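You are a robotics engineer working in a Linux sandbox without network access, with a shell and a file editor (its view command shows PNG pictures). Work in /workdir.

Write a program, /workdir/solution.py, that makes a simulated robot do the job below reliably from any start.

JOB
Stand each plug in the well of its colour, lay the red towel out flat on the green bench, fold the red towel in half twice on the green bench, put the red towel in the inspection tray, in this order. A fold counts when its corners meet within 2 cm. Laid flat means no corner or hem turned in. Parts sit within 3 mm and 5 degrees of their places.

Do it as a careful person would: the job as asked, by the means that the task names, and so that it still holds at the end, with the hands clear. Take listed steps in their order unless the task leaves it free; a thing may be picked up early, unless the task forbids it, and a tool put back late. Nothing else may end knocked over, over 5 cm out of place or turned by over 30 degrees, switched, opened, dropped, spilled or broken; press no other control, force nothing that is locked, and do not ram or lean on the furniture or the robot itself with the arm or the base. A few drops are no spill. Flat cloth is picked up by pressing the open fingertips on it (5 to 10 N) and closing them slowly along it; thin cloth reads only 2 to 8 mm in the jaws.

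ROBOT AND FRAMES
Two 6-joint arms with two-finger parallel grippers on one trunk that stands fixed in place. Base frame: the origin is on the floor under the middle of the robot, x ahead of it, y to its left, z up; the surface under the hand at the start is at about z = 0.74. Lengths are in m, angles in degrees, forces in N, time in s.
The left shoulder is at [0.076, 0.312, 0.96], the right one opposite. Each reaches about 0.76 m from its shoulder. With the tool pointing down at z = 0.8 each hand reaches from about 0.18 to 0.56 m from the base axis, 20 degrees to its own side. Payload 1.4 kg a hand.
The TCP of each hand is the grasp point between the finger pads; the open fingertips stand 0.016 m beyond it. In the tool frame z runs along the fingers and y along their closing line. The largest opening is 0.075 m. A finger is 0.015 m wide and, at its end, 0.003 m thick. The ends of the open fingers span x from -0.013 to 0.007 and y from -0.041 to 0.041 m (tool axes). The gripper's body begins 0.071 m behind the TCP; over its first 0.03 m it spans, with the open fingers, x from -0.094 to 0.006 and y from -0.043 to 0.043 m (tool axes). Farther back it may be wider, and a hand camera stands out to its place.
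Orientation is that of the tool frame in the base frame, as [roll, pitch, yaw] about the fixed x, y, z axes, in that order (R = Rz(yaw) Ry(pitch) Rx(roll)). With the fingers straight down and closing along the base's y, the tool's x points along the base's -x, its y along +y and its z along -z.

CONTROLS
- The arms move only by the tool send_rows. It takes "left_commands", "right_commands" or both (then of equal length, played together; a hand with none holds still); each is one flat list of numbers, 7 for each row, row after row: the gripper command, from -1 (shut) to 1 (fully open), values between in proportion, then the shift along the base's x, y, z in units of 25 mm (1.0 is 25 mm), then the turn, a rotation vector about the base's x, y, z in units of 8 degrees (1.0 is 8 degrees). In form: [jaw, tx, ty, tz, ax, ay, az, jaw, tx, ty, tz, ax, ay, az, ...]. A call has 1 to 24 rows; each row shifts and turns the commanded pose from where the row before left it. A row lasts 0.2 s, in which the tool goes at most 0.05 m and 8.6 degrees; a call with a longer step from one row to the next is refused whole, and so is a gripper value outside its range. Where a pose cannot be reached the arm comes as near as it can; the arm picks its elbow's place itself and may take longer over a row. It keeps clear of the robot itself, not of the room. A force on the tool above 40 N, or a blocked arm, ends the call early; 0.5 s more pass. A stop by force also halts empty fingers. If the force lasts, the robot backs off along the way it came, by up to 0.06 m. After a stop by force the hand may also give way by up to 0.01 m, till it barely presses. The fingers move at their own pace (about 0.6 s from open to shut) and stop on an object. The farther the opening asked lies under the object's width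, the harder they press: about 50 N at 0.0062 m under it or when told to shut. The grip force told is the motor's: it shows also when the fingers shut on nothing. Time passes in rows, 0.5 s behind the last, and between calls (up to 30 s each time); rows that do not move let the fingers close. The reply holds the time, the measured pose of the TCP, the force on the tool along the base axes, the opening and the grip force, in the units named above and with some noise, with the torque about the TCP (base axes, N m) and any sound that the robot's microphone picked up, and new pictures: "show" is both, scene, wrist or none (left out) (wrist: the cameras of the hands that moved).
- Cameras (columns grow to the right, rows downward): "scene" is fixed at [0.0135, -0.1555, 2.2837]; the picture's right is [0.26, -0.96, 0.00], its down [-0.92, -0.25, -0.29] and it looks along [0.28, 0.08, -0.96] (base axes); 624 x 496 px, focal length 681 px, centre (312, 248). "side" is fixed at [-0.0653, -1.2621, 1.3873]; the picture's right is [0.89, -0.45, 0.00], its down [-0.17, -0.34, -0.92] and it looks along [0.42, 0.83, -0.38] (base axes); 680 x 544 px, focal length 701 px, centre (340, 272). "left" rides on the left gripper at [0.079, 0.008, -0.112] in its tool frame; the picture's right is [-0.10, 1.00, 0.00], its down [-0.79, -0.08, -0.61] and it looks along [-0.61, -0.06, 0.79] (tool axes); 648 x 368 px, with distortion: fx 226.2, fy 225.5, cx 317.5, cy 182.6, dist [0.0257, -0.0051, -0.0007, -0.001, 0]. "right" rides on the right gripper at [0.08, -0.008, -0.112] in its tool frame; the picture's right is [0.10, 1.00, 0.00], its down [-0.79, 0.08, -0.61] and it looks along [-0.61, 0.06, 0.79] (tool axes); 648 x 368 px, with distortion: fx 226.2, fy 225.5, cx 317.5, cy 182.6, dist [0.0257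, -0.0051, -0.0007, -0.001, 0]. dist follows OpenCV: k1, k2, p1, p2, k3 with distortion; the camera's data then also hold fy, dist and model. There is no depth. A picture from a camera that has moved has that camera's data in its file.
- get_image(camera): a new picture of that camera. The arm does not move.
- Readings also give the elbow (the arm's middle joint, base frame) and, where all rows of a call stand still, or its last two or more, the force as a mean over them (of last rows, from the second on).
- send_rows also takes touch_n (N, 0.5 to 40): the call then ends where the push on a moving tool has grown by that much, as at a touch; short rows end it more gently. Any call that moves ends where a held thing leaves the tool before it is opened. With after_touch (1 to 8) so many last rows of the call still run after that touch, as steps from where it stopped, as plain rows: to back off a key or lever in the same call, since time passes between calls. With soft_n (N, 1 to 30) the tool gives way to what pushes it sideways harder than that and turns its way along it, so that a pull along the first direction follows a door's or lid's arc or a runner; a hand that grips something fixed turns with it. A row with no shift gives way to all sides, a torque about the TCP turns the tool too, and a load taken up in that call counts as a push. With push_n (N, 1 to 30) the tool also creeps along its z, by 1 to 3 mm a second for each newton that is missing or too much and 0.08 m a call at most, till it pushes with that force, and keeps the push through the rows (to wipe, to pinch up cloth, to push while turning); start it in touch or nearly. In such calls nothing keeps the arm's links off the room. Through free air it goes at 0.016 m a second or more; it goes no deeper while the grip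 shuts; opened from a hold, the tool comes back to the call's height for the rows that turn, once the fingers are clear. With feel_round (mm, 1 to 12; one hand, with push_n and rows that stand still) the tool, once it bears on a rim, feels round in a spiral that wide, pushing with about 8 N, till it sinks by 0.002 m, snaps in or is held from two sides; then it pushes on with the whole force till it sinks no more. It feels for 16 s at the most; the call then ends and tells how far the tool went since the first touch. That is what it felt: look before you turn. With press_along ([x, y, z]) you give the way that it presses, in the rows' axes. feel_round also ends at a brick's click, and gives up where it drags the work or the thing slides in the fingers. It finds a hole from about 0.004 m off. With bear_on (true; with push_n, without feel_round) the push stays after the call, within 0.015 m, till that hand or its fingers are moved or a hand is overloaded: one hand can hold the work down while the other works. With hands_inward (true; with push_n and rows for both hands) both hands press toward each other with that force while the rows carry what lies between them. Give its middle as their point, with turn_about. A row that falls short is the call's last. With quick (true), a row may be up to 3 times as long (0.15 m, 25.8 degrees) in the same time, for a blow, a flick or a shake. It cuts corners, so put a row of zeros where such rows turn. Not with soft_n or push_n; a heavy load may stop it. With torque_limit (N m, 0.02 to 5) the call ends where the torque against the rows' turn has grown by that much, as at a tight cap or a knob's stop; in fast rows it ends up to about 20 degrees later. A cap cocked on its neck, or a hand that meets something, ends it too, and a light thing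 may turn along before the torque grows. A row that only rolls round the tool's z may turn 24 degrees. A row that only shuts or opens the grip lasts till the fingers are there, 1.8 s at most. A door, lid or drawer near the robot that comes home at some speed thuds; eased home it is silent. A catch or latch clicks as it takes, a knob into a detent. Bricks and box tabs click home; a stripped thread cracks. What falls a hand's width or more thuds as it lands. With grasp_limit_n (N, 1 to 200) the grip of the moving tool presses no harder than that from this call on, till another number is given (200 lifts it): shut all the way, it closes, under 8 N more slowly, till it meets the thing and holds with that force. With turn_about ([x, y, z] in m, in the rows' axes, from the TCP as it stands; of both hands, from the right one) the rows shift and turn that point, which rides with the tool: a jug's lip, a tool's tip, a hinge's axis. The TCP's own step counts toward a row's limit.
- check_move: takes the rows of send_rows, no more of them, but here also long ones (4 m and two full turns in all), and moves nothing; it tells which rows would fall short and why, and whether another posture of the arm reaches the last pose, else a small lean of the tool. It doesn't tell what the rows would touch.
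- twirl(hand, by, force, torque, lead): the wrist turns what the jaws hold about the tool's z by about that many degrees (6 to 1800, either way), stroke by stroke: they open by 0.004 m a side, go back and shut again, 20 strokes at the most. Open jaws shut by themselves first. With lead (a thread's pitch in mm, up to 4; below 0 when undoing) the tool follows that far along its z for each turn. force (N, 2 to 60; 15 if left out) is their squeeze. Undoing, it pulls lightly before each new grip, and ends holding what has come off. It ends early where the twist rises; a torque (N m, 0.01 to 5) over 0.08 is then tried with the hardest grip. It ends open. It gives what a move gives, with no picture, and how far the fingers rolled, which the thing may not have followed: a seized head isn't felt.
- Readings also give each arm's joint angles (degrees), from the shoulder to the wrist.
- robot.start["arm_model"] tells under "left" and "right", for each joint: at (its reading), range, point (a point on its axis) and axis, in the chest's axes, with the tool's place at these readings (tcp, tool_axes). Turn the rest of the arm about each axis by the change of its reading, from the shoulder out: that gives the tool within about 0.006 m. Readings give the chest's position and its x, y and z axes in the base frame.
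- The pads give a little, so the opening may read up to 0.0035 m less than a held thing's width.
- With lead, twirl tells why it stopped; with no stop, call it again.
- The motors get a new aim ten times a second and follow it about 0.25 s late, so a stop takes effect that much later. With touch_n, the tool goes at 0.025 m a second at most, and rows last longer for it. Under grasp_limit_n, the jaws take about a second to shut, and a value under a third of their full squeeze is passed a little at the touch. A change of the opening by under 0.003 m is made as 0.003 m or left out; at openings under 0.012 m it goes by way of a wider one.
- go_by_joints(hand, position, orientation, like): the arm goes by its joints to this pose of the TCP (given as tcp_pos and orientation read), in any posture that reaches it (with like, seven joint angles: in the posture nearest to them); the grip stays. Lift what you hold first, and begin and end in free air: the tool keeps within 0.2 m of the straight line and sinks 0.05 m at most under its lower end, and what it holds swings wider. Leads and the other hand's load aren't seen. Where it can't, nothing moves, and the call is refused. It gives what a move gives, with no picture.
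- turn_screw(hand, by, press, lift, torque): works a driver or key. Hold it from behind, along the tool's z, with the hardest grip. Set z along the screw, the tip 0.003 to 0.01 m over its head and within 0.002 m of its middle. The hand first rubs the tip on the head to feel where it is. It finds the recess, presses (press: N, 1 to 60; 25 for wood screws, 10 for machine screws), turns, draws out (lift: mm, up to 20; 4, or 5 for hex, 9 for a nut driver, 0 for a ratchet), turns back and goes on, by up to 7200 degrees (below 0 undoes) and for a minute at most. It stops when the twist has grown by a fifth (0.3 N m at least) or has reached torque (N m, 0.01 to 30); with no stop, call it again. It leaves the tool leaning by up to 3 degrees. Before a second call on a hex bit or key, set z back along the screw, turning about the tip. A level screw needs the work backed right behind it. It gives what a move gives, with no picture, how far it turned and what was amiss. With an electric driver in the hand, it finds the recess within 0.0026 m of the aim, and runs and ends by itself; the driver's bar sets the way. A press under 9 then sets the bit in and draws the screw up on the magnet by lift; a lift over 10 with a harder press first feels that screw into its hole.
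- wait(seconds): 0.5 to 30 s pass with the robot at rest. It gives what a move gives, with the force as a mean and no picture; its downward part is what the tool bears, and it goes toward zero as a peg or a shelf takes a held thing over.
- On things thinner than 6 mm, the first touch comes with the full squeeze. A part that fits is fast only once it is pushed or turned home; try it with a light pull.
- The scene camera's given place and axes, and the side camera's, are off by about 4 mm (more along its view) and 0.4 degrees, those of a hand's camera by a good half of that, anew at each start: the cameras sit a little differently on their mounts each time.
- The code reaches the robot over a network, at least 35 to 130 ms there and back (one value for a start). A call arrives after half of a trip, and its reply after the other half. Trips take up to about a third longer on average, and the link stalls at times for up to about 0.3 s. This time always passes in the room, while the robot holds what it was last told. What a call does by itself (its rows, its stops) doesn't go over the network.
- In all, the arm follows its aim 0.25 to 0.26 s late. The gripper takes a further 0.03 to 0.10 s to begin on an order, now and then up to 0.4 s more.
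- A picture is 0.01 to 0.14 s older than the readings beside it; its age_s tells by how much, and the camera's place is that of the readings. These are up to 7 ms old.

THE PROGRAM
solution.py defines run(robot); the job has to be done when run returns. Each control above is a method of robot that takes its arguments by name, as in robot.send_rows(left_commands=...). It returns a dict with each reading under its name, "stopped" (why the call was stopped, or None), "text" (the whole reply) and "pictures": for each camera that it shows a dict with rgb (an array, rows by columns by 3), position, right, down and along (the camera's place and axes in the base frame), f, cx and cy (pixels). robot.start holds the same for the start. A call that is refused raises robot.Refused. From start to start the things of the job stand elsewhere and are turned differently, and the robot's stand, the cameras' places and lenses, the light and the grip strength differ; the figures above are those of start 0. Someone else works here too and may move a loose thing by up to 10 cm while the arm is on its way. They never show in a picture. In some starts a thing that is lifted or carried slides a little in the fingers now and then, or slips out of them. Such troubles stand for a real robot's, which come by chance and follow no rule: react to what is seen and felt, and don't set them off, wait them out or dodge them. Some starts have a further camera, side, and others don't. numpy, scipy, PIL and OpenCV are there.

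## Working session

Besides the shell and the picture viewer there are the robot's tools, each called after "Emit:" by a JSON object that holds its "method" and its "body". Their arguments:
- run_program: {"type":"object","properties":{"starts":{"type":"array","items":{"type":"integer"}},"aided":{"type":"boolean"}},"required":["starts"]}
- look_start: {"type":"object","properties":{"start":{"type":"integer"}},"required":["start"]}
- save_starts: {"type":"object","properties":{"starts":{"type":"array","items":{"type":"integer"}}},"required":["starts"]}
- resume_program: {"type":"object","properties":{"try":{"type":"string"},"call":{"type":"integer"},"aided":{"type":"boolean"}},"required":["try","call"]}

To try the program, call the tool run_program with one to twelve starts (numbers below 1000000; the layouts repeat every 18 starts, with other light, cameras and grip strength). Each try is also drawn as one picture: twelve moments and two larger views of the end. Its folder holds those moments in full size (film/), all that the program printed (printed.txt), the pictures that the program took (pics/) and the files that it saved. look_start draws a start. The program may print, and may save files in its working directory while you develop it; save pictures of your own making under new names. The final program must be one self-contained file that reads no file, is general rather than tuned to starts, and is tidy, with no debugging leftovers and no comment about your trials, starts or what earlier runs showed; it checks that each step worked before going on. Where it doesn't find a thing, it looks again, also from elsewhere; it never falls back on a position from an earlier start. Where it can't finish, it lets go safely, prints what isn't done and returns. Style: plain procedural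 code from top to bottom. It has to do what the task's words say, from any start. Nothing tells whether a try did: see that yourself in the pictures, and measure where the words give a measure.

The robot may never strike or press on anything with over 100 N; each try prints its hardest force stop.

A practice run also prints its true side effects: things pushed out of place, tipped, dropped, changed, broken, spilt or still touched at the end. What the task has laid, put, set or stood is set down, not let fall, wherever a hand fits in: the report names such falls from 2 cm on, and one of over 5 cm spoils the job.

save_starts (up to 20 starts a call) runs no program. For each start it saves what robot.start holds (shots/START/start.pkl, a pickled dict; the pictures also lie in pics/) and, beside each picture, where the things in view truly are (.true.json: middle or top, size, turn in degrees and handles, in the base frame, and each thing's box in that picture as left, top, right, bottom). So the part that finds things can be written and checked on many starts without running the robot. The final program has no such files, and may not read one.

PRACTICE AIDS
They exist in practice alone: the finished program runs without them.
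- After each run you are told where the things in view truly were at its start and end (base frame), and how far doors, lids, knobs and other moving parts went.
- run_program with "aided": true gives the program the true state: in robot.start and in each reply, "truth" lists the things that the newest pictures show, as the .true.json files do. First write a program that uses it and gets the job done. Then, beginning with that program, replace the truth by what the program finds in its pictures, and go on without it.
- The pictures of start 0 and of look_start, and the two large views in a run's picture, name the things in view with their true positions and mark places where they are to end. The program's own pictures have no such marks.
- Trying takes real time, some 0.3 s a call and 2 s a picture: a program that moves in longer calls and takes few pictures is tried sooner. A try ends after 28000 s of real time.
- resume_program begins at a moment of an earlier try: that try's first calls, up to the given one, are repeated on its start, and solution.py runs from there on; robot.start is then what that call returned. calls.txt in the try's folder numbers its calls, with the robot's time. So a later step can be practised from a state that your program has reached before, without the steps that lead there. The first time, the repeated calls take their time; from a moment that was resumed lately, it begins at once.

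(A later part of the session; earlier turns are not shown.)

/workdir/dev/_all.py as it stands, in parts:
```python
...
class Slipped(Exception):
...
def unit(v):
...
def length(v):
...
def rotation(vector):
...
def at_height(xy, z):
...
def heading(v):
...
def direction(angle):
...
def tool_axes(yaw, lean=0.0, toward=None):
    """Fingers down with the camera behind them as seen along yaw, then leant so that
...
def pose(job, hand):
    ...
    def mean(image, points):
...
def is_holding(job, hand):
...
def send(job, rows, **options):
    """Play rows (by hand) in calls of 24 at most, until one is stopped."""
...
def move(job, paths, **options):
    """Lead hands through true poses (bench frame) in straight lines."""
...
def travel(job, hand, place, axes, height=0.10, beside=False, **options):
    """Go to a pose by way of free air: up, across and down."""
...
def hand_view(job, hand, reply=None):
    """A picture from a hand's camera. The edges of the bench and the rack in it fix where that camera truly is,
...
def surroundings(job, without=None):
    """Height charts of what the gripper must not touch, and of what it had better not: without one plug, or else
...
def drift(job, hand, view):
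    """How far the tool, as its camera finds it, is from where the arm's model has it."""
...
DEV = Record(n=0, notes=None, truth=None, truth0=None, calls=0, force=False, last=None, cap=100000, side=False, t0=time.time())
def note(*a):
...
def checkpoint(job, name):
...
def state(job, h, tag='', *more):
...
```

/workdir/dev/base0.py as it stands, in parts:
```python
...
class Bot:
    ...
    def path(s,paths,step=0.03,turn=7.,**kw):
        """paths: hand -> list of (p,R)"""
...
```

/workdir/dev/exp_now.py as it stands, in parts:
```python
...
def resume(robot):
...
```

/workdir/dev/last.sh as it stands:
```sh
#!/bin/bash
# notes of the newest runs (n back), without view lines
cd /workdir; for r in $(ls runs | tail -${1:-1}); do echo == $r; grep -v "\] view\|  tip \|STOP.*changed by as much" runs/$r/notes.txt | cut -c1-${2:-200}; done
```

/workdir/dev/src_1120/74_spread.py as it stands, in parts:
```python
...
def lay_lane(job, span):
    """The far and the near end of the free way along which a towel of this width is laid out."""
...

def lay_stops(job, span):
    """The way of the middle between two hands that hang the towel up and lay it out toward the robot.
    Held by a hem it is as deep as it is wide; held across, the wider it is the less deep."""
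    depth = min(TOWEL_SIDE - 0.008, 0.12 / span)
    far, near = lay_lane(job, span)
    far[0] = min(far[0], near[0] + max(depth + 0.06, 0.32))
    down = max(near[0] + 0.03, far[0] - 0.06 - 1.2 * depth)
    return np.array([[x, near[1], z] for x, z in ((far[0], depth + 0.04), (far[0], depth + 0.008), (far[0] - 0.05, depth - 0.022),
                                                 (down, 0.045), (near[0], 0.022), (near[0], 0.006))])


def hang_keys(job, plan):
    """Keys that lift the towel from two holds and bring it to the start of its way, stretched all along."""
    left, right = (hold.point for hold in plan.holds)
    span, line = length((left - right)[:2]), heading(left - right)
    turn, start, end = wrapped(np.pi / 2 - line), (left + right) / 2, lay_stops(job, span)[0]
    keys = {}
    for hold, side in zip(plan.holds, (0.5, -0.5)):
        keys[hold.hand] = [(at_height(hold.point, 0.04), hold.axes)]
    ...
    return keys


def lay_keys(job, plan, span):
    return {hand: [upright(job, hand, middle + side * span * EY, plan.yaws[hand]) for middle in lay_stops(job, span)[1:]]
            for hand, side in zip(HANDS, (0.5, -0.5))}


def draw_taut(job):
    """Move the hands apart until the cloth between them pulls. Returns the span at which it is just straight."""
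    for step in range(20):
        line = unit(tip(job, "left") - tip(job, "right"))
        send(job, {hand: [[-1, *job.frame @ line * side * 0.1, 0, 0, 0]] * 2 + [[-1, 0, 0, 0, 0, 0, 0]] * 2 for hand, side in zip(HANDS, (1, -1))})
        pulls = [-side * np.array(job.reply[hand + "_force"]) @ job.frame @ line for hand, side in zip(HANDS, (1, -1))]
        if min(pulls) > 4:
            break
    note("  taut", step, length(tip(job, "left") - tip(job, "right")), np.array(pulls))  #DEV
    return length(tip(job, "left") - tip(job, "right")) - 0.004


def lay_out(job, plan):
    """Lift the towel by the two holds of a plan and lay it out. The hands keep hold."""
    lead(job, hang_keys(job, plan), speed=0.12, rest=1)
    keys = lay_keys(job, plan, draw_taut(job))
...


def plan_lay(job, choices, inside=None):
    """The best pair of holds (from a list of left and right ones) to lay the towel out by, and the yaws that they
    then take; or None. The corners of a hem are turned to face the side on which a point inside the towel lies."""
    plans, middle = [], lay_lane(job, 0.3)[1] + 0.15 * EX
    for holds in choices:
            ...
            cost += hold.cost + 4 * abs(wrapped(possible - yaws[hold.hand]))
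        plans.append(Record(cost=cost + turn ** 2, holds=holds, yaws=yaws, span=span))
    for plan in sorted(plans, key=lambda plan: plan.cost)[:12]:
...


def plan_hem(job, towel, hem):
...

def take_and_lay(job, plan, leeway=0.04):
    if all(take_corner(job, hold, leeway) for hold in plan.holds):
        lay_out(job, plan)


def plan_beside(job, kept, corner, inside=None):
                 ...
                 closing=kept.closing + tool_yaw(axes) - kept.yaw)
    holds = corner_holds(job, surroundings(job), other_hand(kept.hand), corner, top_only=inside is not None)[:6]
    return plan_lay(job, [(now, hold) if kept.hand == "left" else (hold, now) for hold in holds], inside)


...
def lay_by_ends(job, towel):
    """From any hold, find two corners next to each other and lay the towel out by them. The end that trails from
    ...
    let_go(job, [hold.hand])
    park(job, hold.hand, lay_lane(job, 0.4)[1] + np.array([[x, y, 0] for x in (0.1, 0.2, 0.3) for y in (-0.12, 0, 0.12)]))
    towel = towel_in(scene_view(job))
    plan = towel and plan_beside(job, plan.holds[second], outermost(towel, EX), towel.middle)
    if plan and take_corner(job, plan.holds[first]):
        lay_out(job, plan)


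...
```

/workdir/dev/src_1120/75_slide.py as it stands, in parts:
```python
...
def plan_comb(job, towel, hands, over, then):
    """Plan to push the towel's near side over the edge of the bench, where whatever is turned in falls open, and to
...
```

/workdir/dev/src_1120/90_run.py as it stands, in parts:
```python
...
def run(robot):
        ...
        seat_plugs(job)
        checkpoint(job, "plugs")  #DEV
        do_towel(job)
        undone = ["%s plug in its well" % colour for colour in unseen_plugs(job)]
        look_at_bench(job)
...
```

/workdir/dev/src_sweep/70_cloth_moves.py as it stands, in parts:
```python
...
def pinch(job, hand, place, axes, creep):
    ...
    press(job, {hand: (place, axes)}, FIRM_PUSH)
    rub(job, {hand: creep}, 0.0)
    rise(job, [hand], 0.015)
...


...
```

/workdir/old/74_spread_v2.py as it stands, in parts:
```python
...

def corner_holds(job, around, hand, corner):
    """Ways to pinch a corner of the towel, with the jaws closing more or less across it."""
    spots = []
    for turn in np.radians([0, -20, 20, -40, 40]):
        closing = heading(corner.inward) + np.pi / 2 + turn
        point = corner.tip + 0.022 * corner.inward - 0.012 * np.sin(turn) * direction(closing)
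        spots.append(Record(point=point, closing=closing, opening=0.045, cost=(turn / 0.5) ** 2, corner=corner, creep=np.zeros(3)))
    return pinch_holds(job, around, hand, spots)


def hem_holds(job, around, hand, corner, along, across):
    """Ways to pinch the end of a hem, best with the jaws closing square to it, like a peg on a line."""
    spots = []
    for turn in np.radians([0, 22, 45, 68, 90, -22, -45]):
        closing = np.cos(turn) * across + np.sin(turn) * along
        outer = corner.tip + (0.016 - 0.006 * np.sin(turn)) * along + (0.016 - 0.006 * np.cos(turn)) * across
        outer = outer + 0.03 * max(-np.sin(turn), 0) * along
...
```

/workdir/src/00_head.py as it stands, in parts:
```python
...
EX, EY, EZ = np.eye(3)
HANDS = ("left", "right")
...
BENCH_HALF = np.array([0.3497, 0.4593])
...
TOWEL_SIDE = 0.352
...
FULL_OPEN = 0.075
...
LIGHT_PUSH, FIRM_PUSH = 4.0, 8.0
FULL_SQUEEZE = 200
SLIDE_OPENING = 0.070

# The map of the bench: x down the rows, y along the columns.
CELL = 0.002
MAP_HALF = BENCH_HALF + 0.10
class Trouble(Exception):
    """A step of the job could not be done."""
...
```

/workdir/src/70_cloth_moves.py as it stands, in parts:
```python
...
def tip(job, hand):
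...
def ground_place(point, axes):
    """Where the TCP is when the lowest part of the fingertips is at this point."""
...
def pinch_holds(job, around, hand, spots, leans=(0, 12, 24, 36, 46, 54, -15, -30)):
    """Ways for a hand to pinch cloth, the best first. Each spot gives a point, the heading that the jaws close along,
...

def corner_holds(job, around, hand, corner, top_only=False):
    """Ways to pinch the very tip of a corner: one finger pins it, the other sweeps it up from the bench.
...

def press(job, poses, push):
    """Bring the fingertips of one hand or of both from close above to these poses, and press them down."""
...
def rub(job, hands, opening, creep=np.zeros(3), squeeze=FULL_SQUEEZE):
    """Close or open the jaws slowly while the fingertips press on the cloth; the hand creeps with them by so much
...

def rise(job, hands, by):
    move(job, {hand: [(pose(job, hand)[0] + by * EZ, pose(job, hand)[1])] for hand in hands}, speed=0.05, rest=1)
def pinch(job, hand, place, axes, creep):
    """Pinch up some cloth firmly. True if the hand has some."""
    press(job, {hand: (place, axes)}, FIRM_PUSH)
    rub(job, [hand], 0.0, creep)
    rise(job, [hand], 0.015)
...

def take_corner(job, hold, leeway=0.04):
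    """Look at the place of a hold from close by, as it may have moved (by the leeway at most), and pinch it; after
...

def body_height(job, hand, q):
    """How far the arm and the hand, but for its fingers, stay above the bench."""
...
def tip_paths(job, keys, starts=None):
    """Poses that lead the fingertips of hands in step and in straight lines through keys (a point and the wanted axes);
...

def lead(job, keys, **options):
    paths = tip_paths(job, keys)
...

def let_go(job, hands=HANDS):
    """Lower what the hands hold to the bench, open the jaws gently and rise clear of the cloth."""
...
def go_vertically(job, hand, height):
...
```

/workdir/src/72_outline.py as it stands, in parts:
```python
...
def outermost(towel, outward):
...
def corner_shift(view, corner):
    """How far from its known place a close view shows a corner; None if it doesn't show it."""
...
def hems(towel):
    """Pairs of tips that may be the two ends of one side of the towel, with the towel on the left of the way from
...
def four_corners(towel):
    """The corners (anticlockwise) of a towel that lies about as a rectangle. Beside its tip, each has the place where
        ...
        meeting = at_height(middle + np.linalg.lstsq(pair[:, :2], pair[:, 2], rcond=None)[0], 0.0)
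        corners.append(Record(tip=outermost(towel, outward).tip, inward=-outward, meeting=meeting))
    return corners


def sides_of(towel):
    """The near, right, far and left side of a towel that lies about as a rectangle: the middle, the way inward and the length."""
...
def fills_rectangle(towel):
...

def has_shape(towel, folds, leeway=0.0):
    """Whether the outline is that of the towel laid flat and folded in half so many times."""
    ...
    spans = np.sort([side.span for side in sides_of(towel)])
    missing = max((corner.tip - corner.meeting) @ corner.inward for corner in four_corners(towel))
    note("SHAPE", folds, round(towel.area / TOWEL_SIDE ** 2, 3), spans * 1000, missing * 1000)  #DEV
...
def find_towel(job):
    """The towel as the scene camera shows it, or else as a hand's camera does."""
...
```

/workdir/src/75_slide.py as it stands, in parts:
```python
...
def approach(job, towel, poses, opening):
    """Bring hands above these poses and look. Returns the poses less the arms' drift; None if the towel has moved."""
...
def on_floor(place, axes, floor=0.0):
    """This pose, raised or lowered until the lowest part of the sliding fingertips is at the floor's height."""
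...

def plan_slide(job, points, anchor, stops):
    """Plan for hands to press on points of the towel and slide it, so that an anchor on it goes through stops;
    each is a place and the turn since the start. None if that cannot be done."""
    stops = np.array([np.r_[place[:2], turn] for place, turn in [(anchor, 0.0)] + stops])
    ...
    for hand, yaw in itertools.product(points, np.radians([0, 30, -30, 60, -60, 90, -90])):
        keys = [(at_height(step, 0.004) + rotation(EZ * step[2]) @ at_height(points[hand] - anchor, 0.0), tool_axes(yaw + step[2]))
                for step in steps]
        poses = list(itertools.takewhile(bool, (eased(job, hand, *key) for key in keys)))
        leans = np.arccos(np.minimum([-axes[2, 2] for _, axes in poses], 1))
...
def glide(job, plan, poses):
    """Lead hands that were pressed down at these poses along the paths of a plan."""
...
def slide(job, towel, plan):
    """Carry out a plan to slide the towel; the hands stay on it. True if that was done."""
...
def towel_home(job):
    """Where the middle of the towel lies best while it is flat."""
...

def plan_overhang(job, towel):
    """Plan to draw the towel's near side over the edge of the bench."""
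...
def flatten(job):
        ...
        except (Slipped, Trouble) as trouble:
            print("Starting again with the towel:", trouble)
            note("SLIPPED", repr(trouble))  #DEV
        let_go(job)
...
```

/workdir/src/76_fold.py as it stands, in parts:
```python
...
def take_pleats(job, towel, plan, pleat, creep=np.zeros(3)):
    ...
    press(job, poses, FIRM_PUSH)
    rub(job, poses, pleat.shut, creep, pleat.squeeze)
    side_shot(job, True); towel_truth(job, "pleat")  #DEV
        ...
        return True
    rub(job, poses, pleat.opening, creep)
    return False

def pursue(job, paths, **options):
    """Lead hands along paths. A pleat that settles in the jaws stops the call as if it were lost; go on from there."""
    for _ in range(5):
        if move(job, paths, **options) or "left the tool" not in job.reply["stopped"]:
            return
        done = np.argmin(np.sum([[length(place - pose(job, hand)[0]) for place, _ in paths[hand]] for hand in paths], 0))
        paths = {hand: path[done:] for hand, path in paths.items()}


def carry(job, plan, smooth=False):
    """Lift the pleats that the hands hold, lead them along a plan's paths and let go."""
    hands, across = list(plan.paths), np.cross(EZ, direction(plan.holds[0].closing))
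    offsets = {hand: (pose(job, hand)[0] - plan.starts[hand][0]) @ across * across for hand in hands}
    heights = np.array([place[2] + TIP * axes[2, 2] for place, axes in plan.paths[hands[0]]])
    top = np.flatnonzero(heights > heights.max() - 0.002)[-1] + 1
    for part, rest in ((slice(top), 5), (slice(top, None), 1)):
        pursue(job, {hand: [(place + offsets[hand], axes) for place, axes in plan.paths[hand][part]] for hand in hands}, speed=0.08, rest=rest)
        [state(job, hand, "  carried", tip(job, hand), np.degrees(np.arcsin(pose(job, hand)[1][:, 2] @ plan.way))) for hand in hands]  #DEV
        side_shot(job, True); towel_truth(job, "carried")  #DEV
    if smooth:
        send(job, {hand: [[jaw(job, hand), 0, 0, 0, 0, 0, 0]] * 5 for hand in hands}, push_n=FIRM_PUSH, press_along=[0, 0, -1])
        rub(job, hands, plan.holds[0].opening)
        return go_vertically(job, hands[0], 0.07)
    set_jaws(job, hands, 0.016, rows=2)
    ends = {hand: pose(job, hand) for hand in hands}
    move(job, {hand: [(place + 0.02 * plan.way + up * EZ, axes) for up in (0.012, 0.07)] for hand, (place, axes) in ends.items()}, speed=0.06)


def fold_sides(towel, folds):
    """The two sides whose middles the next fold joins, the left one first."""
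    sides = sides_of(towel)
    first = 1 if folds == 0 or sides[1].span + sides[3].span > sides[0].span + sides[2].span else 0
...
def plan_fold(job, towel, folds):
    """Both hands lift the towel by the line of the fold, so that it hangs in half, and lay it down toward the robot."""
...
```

```bash
cd /workdir; cp -r src dev/src_1200; grep -n "def pose_cost" -A28 src/*.py | cut -d- -f3- ; grep -n "def look_at_bench" -A32 src/*.py | cut -d- -f3-; grep -n "def surroundings" -A22 src/*.py | cut -d- -f3-;  grep -n "def drift" -A16 src/*.py | cut -d- -f3-; grep -n "def settle" -A16 src/*.py | cut -d- -f3-
```

```text
src/60_plugs.py:39:def pose_cost(job, around, hand, place, axes):
    """How awkward it is to come straight down to this pose; infinite if it cannot be done."""
    low, high = (motor_joints(job, hand, place + rise * EZ, axes) for rise in (0.0, CARRY_RISE))
    spare = min(slack(low), slack(high))
    if spare < 2:
        return np.inf
    gap = min(room(job, hand, low, PLUG_OPENING), room(job, hand, high, PLUG_OPENING))
    points = place + around.points @ axes.T
    if gap < 0.004 or np.min(points[:, 2] - map_value(around.hard, points)) < 0.001:
        return np.inf
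    brushed = np.maximum(map_value(around.soft, points) - points[:, 2], 0)
    return (3 * ramp(spare, 15, 2) + 3 * ramp(gap, 0.03, 0.004) + 12 * np.sqrt(brushed.sum())
            + abs(low[4]) + 0.3 * abs(low[5]))


def grip_place(colour, foot, up, axes):
    """Where the TCP goes to hold a plug by its handle: a little way onto the pads, with the fingertips off the ground."""
    place = foot + GRIP_HEIGHT * up - 0.002 * unit(np.cross(axes[:, 1], up)) * np.sign(axes[:, 2] @ up - 1e-6)
    lowest = min(place[2] + axes[2] @ [x, 0, TIP] for x in (-0.010, 0.006))
    return place + max(foot[2] - FOOT_RADIUS[colour] * length(up[:2]) + 0.003 - lowest, 0) * EZ


def ways_to_hold(job, around, colour, foot, up, choices, yaws=range(0, 360, 15)):
    """For each choice of hand and of lean from the plug's axis, the best way to hold a plug in this pose."""
    tilt, holds = rotation(unit(np.cross(EZ, up)) * np.arccos(min(up[2], 1))), {}
    for (hand, lean), yaw in itertools.product(choices, yaws):
        axes = tilt @ tool_axes(heading(up) + np.radians(yaw), np.radians(lean))
        if abs(axes[2, 1]) < 0.2 and axes[2, 2] < 0:
            cost = pose_cost(job, around, hand, grip_place(colour, foot, up, axes), axes) + (np.arccos(min(-axes[2, 2], 1)) / 0.5) ** 2
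src/62_plug_moves.py:13:def look_at_bench(job):
    """A picture from above with both arms out of the way; it renews what is known of the rack and the towel."""
    points = map_points()[::20, ::20].reshape(-1, 3)
    for hand in 2 * HANDS:
        park(job, hand, points[np.all(np.abs(points[:, :2]) < BENCH_HALF, 1)])
    view = scene_view(job)
    rack = find_rack(view)
    if rack is not None and max(length(well_place(rack, c) - well_place(job.rack, c)) for c in COLOURS) > 0.003:
        job.rack = rack
        for colour in job.seated:
            job.plugs[colour].foot = well_place(rack, colour) + WELL_FLOOR * EZ
    red = blobs(grown(shrunk(top_view(view, view.red, 0.015) > 0.5, 2), 2))
    job.towel_map = red[0] if red else np.zeros(map_points().shape[:2], bool)
    return view


def viewpoints(job, target):
    """Poses from which a hand's camera sees a place from above, each from another side than those before."""
    options, sights = [], []
    for hand, turn, lean, back in itertools.product(HANDS, range(-135, 136, 45), (10, 30, 50), (0.14, 0.22)):
        out = heading(target - arm_base(job, hand))
        for toward in (out, out + np.radians(turn)):
            axes = tool_axes(out + np.radians(turn), np.radians(lean), toward)
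            place = at_height(target, 0.04) - back * axes[:, 2]
            q = motor_joints(job, hand, place, axes)
            if slack(q) > 4 and room(job, hand, q) > 0.02:
                sight = unit(target - place - axes @ job.arms[hand].mount_place)
                options.append(Record(hand=hand, place=place, axes=axes, q=q, sight=sight, cost=3 * back + 1.5 * sight[2]))
    while options:
        apart = lambda option: min([length(option.sight - sight) for sight in sights] + [0.7])
        best = min(options, key=lambda option: option.cost - 3 * apart(option)
                   + 0.1 * np.abs(option.q - read_joints(job, option.hand)).max())
        sights.append(best.sight)
src/60_plugs.py:31:def surroundings(job, without=None):
    """Height charts of what the gripper must not touch, and of what it had better not: without one plug, or else
    without the towel."""
    towel = np.minimum(2.5 * CELL * ndimage.distance_transform_edt(job.towel_map) + 0.015, 0.07) * job.towel_map * bool(without)
    return Record(hard=height_chart(job, 0.003, without), points=gripper_points(PLUG_OPENING),
                  soft=np.maximum(height_chart(job, 0.012, without), towel).astype(np.float32))


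def pose_cost(job, around, hand, place, axes):
    """How awkward it is to come straight down to this pose; infinite if it cannot be done."""
    low, high = (motor_joints(job, hand, place + rise * EZ, axes) for rise in (0.0, CARRY_RISE))
    spare = min(slack(low), slack(high))
    if spare < 2:
        return np.inf
    gap = min(room(job, hand, low, PLUG_OPENING), room(job, hand, high, PLUG_OPENING))
    points = place + around.points @ axes.T
    if gap < 0.004 or np.min(points[:, 2] - map_value(around.hard, points)) < 0.001:
        return np.inf
    brushed = np.maximum(map_value(around.soft, points) - points[:, 2], 0)
    return (3 * ramp(spare, 15, 2) + 3 * ramp(gap, 0.03, 0.004) + 12 * np.sqrt(brushed.sum())
            + abs(low[4]) + 0.3 * abs(low[5]))


src/62_plug_moves.py:93:def drift(job, hand, view):
    """How far the tool, as its camera finds it, is from where the arm's model has it."""
    return view.tool[0] - pose(job, hand)[0]


def settle(job, hand, place, axes):
    """Take out the last millimetres that friction leaves."""
    for _ in range(3):
        if length(pose(job, hand)[0] - place) < 0.0008:
            break
        move(job, {hand: [(place, axes)]}, rest=1)


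def refit_plug(view, colour, plug):
    """Where a view shows a plug that is about where it was, or None. A flat sight says little about the distance."""
    middle = handle_middle(plug)
    fit = fit_plug([view], colour, [*middle, np.arccos(plug.up[2]), heading(plug.up)], [0.016, 0.016, 0, 0, 0.3 * (plug.up[2] < 1)])
src/62_plug_moves.py:98:def settle(job, hand, place, axes):
    """Take out the last millimetres that friction leaves."""
    for _ in range(3):
        if length(pose(job, hand)[0] - place) < 0.0008:
            break
        move(job, {hand: [(place, axes)]}, rest=1)


def refit_plug(view, colour, plug):
    """Where a view shows a plug that is about where it was, or None. A flat sight says little about the distance."""
    middle = handle_middle(plug)
    fit = fit_plug([view], colour, [*middle, np.arccos(plug.up[2]), heading(plug.up)], [0.016, 0.016, 0, 0, 0.3 * (plug.up[2] < 1)])
    sight = unit(middle - view.place)
    away = unit(at_height(sight, 0.0))
    fit.foot = fit.foot - away * ((handle_middle(fit) - middle) @ away) * ramp(-sight[2], 0.6, 0.1)
    return fit if fit.score > 0.4 and length(handle_middle(fit) - middle) < 0.012 else None
```

```bash
cd /workdir; python3 - <<'EOF'
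import re
def sub(path, old, new, count=1):
    s=open(path).read(); assert s.count(old)>=1, (path, old); open(path,'w').write(s.replace(old,new) if count==0 else s.replace(old,new,count))
def between(path, a, b, new):
    s=open(path).read(); i=s.index(a); j=s.index(b,i) if b else len(s); open(path,'w').write(s[:i]+new+s[j:])
p='src/70_cloth_moves.py'
between(p,'def corner_holds','def press','''def corner_holds(job, around, hand, corner):
    """Ways to pinch the very tip of a corner: one finger pins it, the other sweeps it up from the bench."""
    spots = []
    for turn in np.radians([0, -22, 22, -45, 45]):
        closing = direction(heading(corner.inward) + turn)
        spots.append(Record(point=corner.tip + 0.023 * corner.inward + (0.007 * abs(turn) - 0.015) * closing,
                            closing=heading(closing), opening=0.030, cost=(turn / 0.6) ** 2, corner=corner))
    return pinch_holds(job, around, hand, spots)


def dipped(axes, inward, dip):
    """These axes, tipped so that the outer finger is the lower one; or the inner finger, if the dip is negative."""
    return rotation(np.cross(inward, EZ) * dip) @ axes


''')
between(p,'def rub','def rise','''def rub(job, creeps, opening, squeeze=FULL_SQUEEZE):
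    """Close or open the jaws slowly while the fingertips press on the cloth; each hand creeps with them by so much
    for each unit that they close."""
    for hand in creeps:
        job.arms[hand].opening, job.arms[hand].least_width = opening, -1.0
    for _ in range(4):
        now = max(job.reply[hand + "_grip_width"] for hand in creeps)
        widths = np.r_[np.arange(now, max(opening, 0.0125), 0.012 if opening > now else -0.006), [opening] * (1 if opening > now else 3)]
        rows = {hand: [[2 * width / FULL_OPEN - 1, *job.frame @ creep * -opened / 0.025, 0, 0, 0]
                       for width, opened in zip(widths[1:], np.diff(widths))] for hand, creep in creeps.items()}
        if send(job, rows, push_n=FIRM_PUSH, press_along=[0, 0, -1], grasp_limit_n=squeeze) or now < 0.0125:
            break
    [state(job, hand, "pinched", tip(job, hand)) for hand in creeps]  #DEV


''')
sub(p,'rub(job, [hand], 0.0, creep)','rub(job, {hand: creep}, 0.0)')
between(p,'def take_corner','def body_height','''def take_corner(job, hold, top_first=False):
    """Look at the place of a hold from close by, as it may have moved, and pinch it; after a miss, a little farther in.
    With both fingers on the cloth, they take only the top one of two corners."""
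    hand, corner, offset, closing = hold.hand, Record(**vars(hold.corner)), hold.point - hold.corner.tip, direction(hold.closing)
    tries = [(0.019, 0.030, 0.0)] * top_first + [(farther, 0.030 + farther / 2, 0.04) for farther in (0.0, 0.003, 0.008, 0.015)]
    for attempt, (farther, opening, dip) in enumerate(tries):
        axes = dipped(hold.axes, closing, dip)
        place = ground_place(corner.tip + offset + farther * corner.inward, axes)
        job.arms[hand].opening = opening
        travel(job, hand, place + 0.07 * EZ, axes, height=0.06 if attempt else 0.10, rest=1)
        view = hand_view(job, hand)
        moved = corner_shift(view, corner)
        note("corner moved", moved)  #DEV
        if moved is None:
            return False
        corner.tip = corner.tip + moved
        if pinch(job, hand, place + moved - at_height(drift(job, hand, view), 0.0), axes, 0.6 * closing):
            hold.point = corner.tip + offset + farther * corner.inward
            return True
    return False


''')
between(p,'def lead(','def let_go','''def pursue(job, paths, **options):
    """Lead hands along paths. Cloth that settles in the jaws stops the call as if it were lost; go on from there."""
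    for _ in range(5):
        if move(job, paths, **options) or "left the tool" not in job.reply["stopped"]:
            return
        done = np.argmin(np.sum([[length(place - pose(job, hand)[0]) for place, _ in paths[hand]] for hand in paths], 0))
        paths = {hand: path[done:] for hand, path in paths.items()}


def lead(job, keys, **options):
    paths = tip_paths(job, keys)
    if paths is None:
        raise Trouble("the towel cannot be led that way")
    pursue(job, paths, **options)


def set_down(job):
    """Let go of the towel well inside the bench, where it cannot slide off the edge."""
    tips = {hand: tip(job, hand) for hand in HANDS if is_holding(job, hand)}
    inward = max([-0.15 - point[0] for point in tips.values()] + [0.0])
    paths = inward and tip_paths(job, {hand: [(at_height(point + inward * EX, max(point[2], 0.08)), pose(job, hand)[1])]
                                       for hand, point in tips.items()})
    try:
        if paths:
            pursue(job, paths, speed=0.10)
        let_go(job)
    except Slipped:
        set_down(job)


''')
p='src/74_spread.py'
between(p,'def lay_stops','def hang_keys','''def lay_stops(job, span, margin):
    """The way of the middle between two hands that hang the towel up and lay it out toward the robot, up to a margin
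    from the lane's end. Held by a hem it is as deep as it is wide; held across, the wider it is the less deep."""
    depth = min(TOWEL_SIDE - 0.008, 0.12 / span)
    far, near = lay_lane(job, span)
    near[0] += margin
    far[0] = min(far[0], near[0] + max(depth + 0.06, 0.32))
    down = max(near[0] + 0.03, far[0] - 0.06 - 1.2 * depth)
    return np.array([[x, near[1], z] for x, z in ((far[0], depth + 0.04), (far[0], depth + 0.008), (far[0] - 0.05, depth - 0.022),
                                                 (down, 0.045), (near[0], 0.022), (near[0], 0.006))])


''')
sub(p,'lay_stops(job, span)[0]','lay_stops(job, span, plan.margin)[0]')
sub(p,'lay_stops(job, span)[1:]','lay_stops(job, span, plan.margin)[1:]')
between(p,'def draw_taut','def lay_out','''def draw_taut(job):
    """Move the hands apart until the cloth between them pulls. Returns the span at which it is just straight."""
    for step in range(24):
        line, span = unit(tip(job, "left") - tip(job, "right")), length(tip(job, "left") - tip(job, "right"))
        pulls = [-side * np.array(job.reply[hand + "_force"]) @ job.frame @ line for hand, side in zip(HANDS, (1, -1))]
        if step and min(pulls) > 4:
            note("  taut", step, span, np.array(pulls))  #DEV
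            return span - 0.004
        if span > 0.53 or not send(job, {hand: [[-1, *job.frame @ line * side * 0.1, 0, 0, 0]] * 2 + [[-1, 0, 0, 0, 0, 0, 0]] * 2
                                         for hand, side in zip(HANDS, (1, -1))}):
            break
    raise Trouble("the towel does not pull between the hands")


''')
sub(p,'''then take; or None. The corners of a hem are turned to face the side on which a point inside the towel lies."""''',
'''then take; or None. The corners of a hem are turned to face the side on which a point inside the towel lies.
    Held otherwise, the towel may fall toward the robot, so it is kept away from the edge of the bench."""''')
sub(p,'holds=holds, yaws=yaws, span=span))','holds=holds, yaws=yaws, span=span, margin=0.085 * (inside is None)))')
sub(p,'''def take_and_lay(job, plan, leeway=0.04):
    if all(take_corner(job, hold, leeway) for hold in plan.holds):''','''def take_and_lay(job, plan):
    if all(take_corner(job, hold) for hold in plan.holds):''')
sub(p,', corner, top_only=inside is not None)[:6]',', corner)[:6]')
sub(p,'''lay_lane(job, 0.4)[1] + np.array([[x, y, 0] for x in (0.1, 0.2, 0.3) for''','''lay_lane(job, 0.4)[1] + np.array([[x, y, 0] for x in (0.18, 0.28, 0.38) for''')
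sub(p,'take_corner(job, plan.holds[first]):','take_corner(job, plan.holds[first], top_first=True):')
p='src/76_fold.py'
between(p,'def pursue','def carry(','')
p='src/75_slide.py'
sub(p,'''def plan_slide(job, points, anchor, stops):
    """Plan for hands to press on points of the towel and slide it, so that an anchor on it goes through stops;
    each is a place and the turn since the start. None if that cannot be done."""''','''def plan_slide(job, points, anchor, stops, stretch=0.0):
    """Plan for hands to press on points of the towel and slide it, so that an anchor on it goes through stops;
    each is a place and the turn since the start. The hands may also draw apart. None if that cannot be done."""''')
sub(p,'''        keys = [(at_height(step, 0.004) + rotation(EZ * step[2]) @ at_height(points[hand] - anchor, 0.0), tool_axes(yaw + step[2]))
                for step in steps]
''','''        offset = at_height(points[hand] - anchor, 0.0)
        keys = [(at_height(step, 0.004) + rotation(EZ * step[2]) @ (offset + apart * unit(offset)), tool_axes(yaw + step[2]))
                for step, apart in zip(steps, np.linspace(0, stretch / 2, len(steps)))]
''')
between(p,'def plan_overhang',None,'''def plan_comb(job, towel):
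    """Plans to draw the towel's near side over the edge of the bench, and to pull it home by its far side."""
    near, _, far, _ = sides_of(towel)
    over = np.clip(TOWEL_SIDE + 0.015 - length(far.tip - near.tip), 0.05, 0.075)
    lane, square = lay_lane(job, TOWEL_SIDE)[1], -heading(near.inward)
    middle = near.tip + (lane[0] + BENCH_HALF[0] + over) * near.inward
    aside = np.cross(EZ, near.inward) * (near.span / 2 - 0.06)
    end = np.array([lane[0], np.clip(near.tip[1], lane[1] - 0.04, lane[1] + 0.04), 0.0])
    out = plan_slide(job, {"left": middle + aside, "right": middle - aside}, middle, [(end + 0.06 * EX, square), (end, square)])
    middle = end + rotation(EZ * square) @ (far.tip + 0.045 * far.inward - middle)
    aside = rotation(EZ * square) @ np.cross(far.inward, EZ) * (far.span / 2 - 0.06)
    home = towel_home(job) + (TOWEL_SIDE / 2 - 0.045) * EX, np.pi / 2 - heading(aside)
    return out, out and plan_slide(job, {"left": middle + aside, "right": middle - aside}, middle, [home], 0.008)


def comb(job, towel):
    """Let the near side hang over the edge of the bench, where whatever is turned in falls open, and pull it back.
    One hand always presses on the towel, so that it cannot slide off."""
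    out, back = plan_comb(job, towel)
    if not back:
        return False
    note("COMB")  #DEV
    if slide(job, towel, out):
        poses = {hand: on_floor(*start) for hand, start in back.starts.items()}
        for hand, (place, axes) in poses.items():
            go_vertically(job, hand, 0.05)
            move(job, {hand: [(place + 0.05 * EZ, axes)]})
            press(job, {hand: (place, axes)}, LIGHT_PUSH)
        glide(job, back, poses)
    return True


def iron(job, towel):
    """Open each corner that is turned in: one finger pins the towel while the other strokes outward over it."""
    holds, around = [], surroundings(job)
    for corner in four_corners(towel):
        point = corner.meeting + np.clip(2 * corner.missing + 0.015, 0.05, 0.13) * corner.inward
        spots = [Record(point=point, closing=heading(corner.inward) + turn, opening=0.014, cost=(turn / 0.3) ** 2) for turn in (0, -0.4, 0.4)]
        ways = [hold for hand in HANDS for hold in pinch_holds(job, around, hand, spots * (corner.missing > CORNER_MISSING))]
        holds += sorted(ways, key=lambda hold: hold.cost)[:1]
    for hold in holds:
        note("IRON", hold.hand, hold.point, hold.cost)  #DEV
        inward = direction(hold.closing)
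        axes = dipped(hold.axes, inward, -0.03)
        poses = approach(job, towel, {hold.hand: (ground_place(hold.point, axes), axes)}, hold.opening)
        if not poses:
            break
        press(job, poses, FIRM_PUSH)
        rub(job, {hold.hand: 0.5 * inward}, FULL_OPEN - 0.001)
    return bool(holds)


def stretch(job, towel):
    """Pull out the ridges between the two corners that they bring nearest together."""
    for pair in corner_pairs(towel):
        ends = sorted((corner.meeting + 0.06 * corner.inward for corner in pair.corners), key=lambda end: -end[1])
        middle = np.mean(ends, 0)
        plan = pair.short > SPAN_SHORT and plan_slide(job, dict(zip(HANDS, ends)), middle, [(middle, 0.0)], 0.02 + 0.5 * pair.short)
        if plan:
            note("STRETCH", pair.short, ends)  #DEV
            slide(job, towel, plan)
            return True
    return False


def smooth(job, towel, done):
    """Do the next step that a towel needs which lies open but for a strip, corners or ridges, and add it to those done.
    False if none is left to try."""
    if towel.area < 0.7 * TOWEL_SIDE ** 2 or not fills_rectangle(towel):
        return False
    near, right, far, left = (TOWEL_SIDE - side.span for side in sides_of(towel))
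    steps = [] if max(near, far) > 0.07 else [comb] if max(left, right) > 0.022 else [iron, stretch, comb]
    for step in steps + [stretch] * (comb in done and max(left, right) < 0.04):
        if done.count(step) < 2 + (step is stretch) and step(job, towel):
            done.append(step)
            return True
    return False


def plan_hem_lay(job, towel):
    plans = [(hem, plan_hem(job, towel, hem)) for hem in hems(towel)[:4] if hem.cost < 6]
    return min(((2 * hem.cost + 0.3 * plan.cost, plan) for hem, plan in plans if plan), key=lambda pair: pair[0], default=(0, None))[1]


def flatten(job):
    """Lay the towel out and smooth it, until it is seen to lie flat where it can be folded."""
    done, hem_lays = [], 0
    for _ in range(50):
        towel = find_towel(job)
        checkpoint(job, "s%d" % DEV.calls)  #DEV
        if is_flat(towel, 1 + 0.1 * len(done)) and plan_fold(job, towel, 0):
            return
        try:
            if not smooth(job, towel, done):
                plan = plan_hem_lay(job, towel) if hem_lays < 3 and towel.area > 0.55 * TOWEL_SIDE ** 2 else None
                done, hem_lays = [], hem_lays + 1 if plan else 0
                note("BY HEM" if plan else "DRAG")  #DEV
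                if plan:
                    take_and_lay(job, plan)
                else:
                    lay_by_ends(job, towel)
            let_go(job)
        except (Slipped, Trouble) as trouble:
            print("Starting again with the towel:", trouble)
            note("SLIPPED", repr(trouble))  #DEV
            set_down(job)
    raise Trouble("the towel would not lie flat")
''')
p='src/72_outline.py'
sub(p,'''        corners.append(Record(tip=outermost(towel, outward).tip, inward=-outward, meeting=meeting))
    return corners
''','''        end = outermost(towel, outward).tip
        corners.append(Record(tip=end, inward=-outward, meeting=meeting, missing=(meeting - end) @ outward))
    return corners


def corner_pairs(towel):
    """Each two corners, with the share that their distance is short of the flat towel's; the shortest first."""
    corners = four_corners(towel)
    pairs = [Record(corners=(corners[a], corners[b]),
                    short=1 - length(corners[a].meeting - corners[b].meeting) / TOWEL_SIDE / np.sqrt(1 + (b - a == 2)))
             for a, b in itertools.combinations(range(4), 2)]
    return sorted(pairs, key=lambda pair: -pair.short)
''')
sub(p,'''def has_shape(''','''def is_flat(towel, allowance=1.0):
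    """Whether the outline is the whole square: no corner is missing, and no ridge draws two corners together."""
    note("FLAT", round(towel.area / TOWEL_SIDE ** 2, 3), fills_rectangle(towel) and (np.array([c.missing for c in four_corners(towel)]) * 1000, np.array([p.short for p in corner_pairs(towel)]) * 100))  #DEV
    return (fills_rectangle(towel) and towel.area > 0.955 * TOWEL_SIDE ** 2 and corner_pairs(towel)[0].short < SPAN_SHORT * allowance
            and max(corner.missing for corner in four_corners(towel)) < CORNER_MISSING * allowance)


def has_shape(''')
sub(p,'missing = max((corner.tip - corner.meeting) @ corner.inward for corner in four_corners(towel))','missing = max(corner.missing for corner in four_corners(towel))')
sub('src/00_head.py','SLIDE_OPENING = 0.070\n','SLIDE_OPENING = 0.070\nCORNER_MISSING = 0.009\nSPAN_SHORT = 0.025\n')
p='src/76_fold.py'
sub(p,'rub(job, poses, pleat.shut, creep, pleat.squeeze)','rub(job, dict.fromkeys(poses, creep), pleat.shut, pleat.squeeze)')
sub(p,'rub(job, poses, pleat.opening, creep)','rub(job, dict.fromkeys(poses, creep), pleat.opening)')
sub(p,'rub(job, hands, plan.holds[0].opening)','rub(job, dict.fromkeys(hands, np.zeros(3)), plan.holds[0].opening)')
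sub('src/90_run.py','''            print("Starting again with the towel:", trouble)
            let_go(job)''','''            print("Starting again with the towel:", trouble)
            set_down(job)''')
sub('src/90_run.py','''        checkpoint(job, "plugs")  #DEV
''','''        checkpoint(job, "plugs")  #DEV
        undone = undone[1:]
''')
EOF
cat > dev/t49_body.py <<'EOF'
def run(robot):
    job,args=resume(robot)
    DEV.cap = DEV.calls + int(args[0])
    flatten(job)
EOF
dev/go.sh t49_body.py 065_start41 s147 - 130; cat dev/t47.py | head -30
```

```text
2552 solution.py
resume 065_start41 call 147
import sys; sys.path.insert(0,'/workdir/dev')
from lib import *
import time
def load(run,state):
    d,calls=pickle.load(open('/workdir/runs/%s/state_%s.pkl'%(run,state),'rb'))
    job=Record(**d); vs=[(f,pickle.load(open(f,'rb'))['calls']) for f in sorted(glob.glob('/workdir/runs/%s/v/*_scene.pkl'%run))]
    f=min(vs,key=lambda v:abs(v[1]-calls))[0]; return job,towel_in(load_view(f))
if __name__=='__main__':
  for run,st in (('064_start27','s407'),('064_start35','s362'),('064_start32','s328'),('064_start24',None)):
    if not st: continue
    job,towel=load(run,st); t=time.time(); p=plan_overhang(job,towel); print(run,p and p.cost,time.time()-t, has_shape(towel,0))
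    for x in (-0.19,-0.1):
        pts={h:np.array([x,towel_home(job)[1]+s*0.116,0]) for h,s in zip(HANDS,(1,-1))}
        p=plan_slide(job,pts,(pts['left']+pts['right'])/2,[(towel_home(job)+0.131*EX,0.0)]); print('  pull',p and p.cost)
  job,towel=load('058_start5','f4')
  for v in ({},dict(opening=0.054, inset=0.016, along=True, short=0.018, high=0.09)):
    vars(PLEATS[2]).update(v); p=plan_tray(job,towel); print(p and (p.cost,[(h.point,np.degrees(h.yaw),np.degrees(np.arccos(-h.axes[2,2]))) for h in p.holds]))
```

Emit:
{"method": "resume_program", "body": {"try": "065_start41", "call": 147, "aided": true}}

```text
start 41: the program crashed; ended at 285 s after 3 calls; force stops 0; side effects: kt white on the floor; kt yellow on the floor; kt orange on the floor; kt green on the floor; kt blue on the floor; kt black on the floor; picture: runs/067_start41/film.png
truly, at the start (base frame, m): white setting plug middle [0.359, 0.187, 0.768], turned -33.0 degrees; yellow setting plug middle [0.316, 0.2, 0.768], turned -112.0 degrees; orange setting plug middle [0.542, 0.149, 0.768], turned 27.0 degrees; green setting plug middle [0.463, 0.13, 0.768], turned -95.0 degrees; blue setting plug middle [0.477, 0.247, 0.768], turned -91.0 degrees; black setting plug middle [0.356, 0.131, 0.768], turned -125.0 degrees; red towel middle [0.462, -0.087, 0.76], its own corners [[0.484, -0.096, 0.741], [0.523, -0.2, 0.755], [0.392, -0.033, 0.741], [0.467, 0.024, 0.741]], 21% lying open; green bench top [0.598, -0.18, 0.74], turned -90.0 degrees; inspection tray top [0.497, -0.47, 0.744], turned -90.0 degrees; inspection tray middle [0.458, -0.47, 0.752], turned -90.0 degrees
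truly, at the end (base frame, m): yellow setting plug middle [0.302, 0.302, 0.01], turned 57.0 degrees; red towel middle [0.426, -0.03, 0.742], its own corners [[0.27, 0.165, 0.741], [0.616, 0.122, 0.741], [0.584, -0.226, 0.741], [0.26, -0.161, 0.77]], 96% lying open; green bench top [0.598, -0.18, 0.74], turned -90.0 degrees; inspection tray top [0.497, -0.47, 0.744], turned -90.0 degrees; inspection tray middle [0.458, -0.47, 0.752], turned -90.0 degrees
Traceback (most recent call last):
  File "solution.py", line 2552, in run
    flatten(job)
    ~~~~~~~^^^^^
  File "solution.py", line 2257, in flatten
    if not smooth(job, towel, done):
           ~~~~~~^^^^^^^^^^^^^^^^^^
  File "solution.py", line 2237, in smooth
    if done.count(step) < 2 + (step is stretch) and step(job, towel):
                                                    ~~~~^^^^^^^^^^^^
  File "solution.py", line 2202, in iron
    ways = [hold for hand in HANDS for hold in pinch_holds(job, around, hand, spots * (corner.missing > CORNER_MISSING))]
                                                                              ~~~~~~^~~~~~~~~~~~~~~~~~~~~~~~~~~~~~~~~~~
TypeError: can't multiply sequence by non-int of type 'numpy.bool'
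```

```bash
cd /workdir; dev/last.sh 1 220 | grep -v wrong
```

```text
== 067_start41
[149] TOWEL look [-0.328  0.345  0.001  0.018  0.302  0.001 -0.014 -0.046  0.001 -0.338  0.019  0.03 ] open 0.96 top 0.03 gaps [349. 501. 327. 349. 456. 332.]
[150] CHECKPOINT s150 call 150 clock 284.5
[150] FLAT 0.959 (array([ 5.524,  2.287, 33.723,  5.18 ]), array([2.6  , 2.49 , 2.226, 1.292, 0.638, 0.106]))
```

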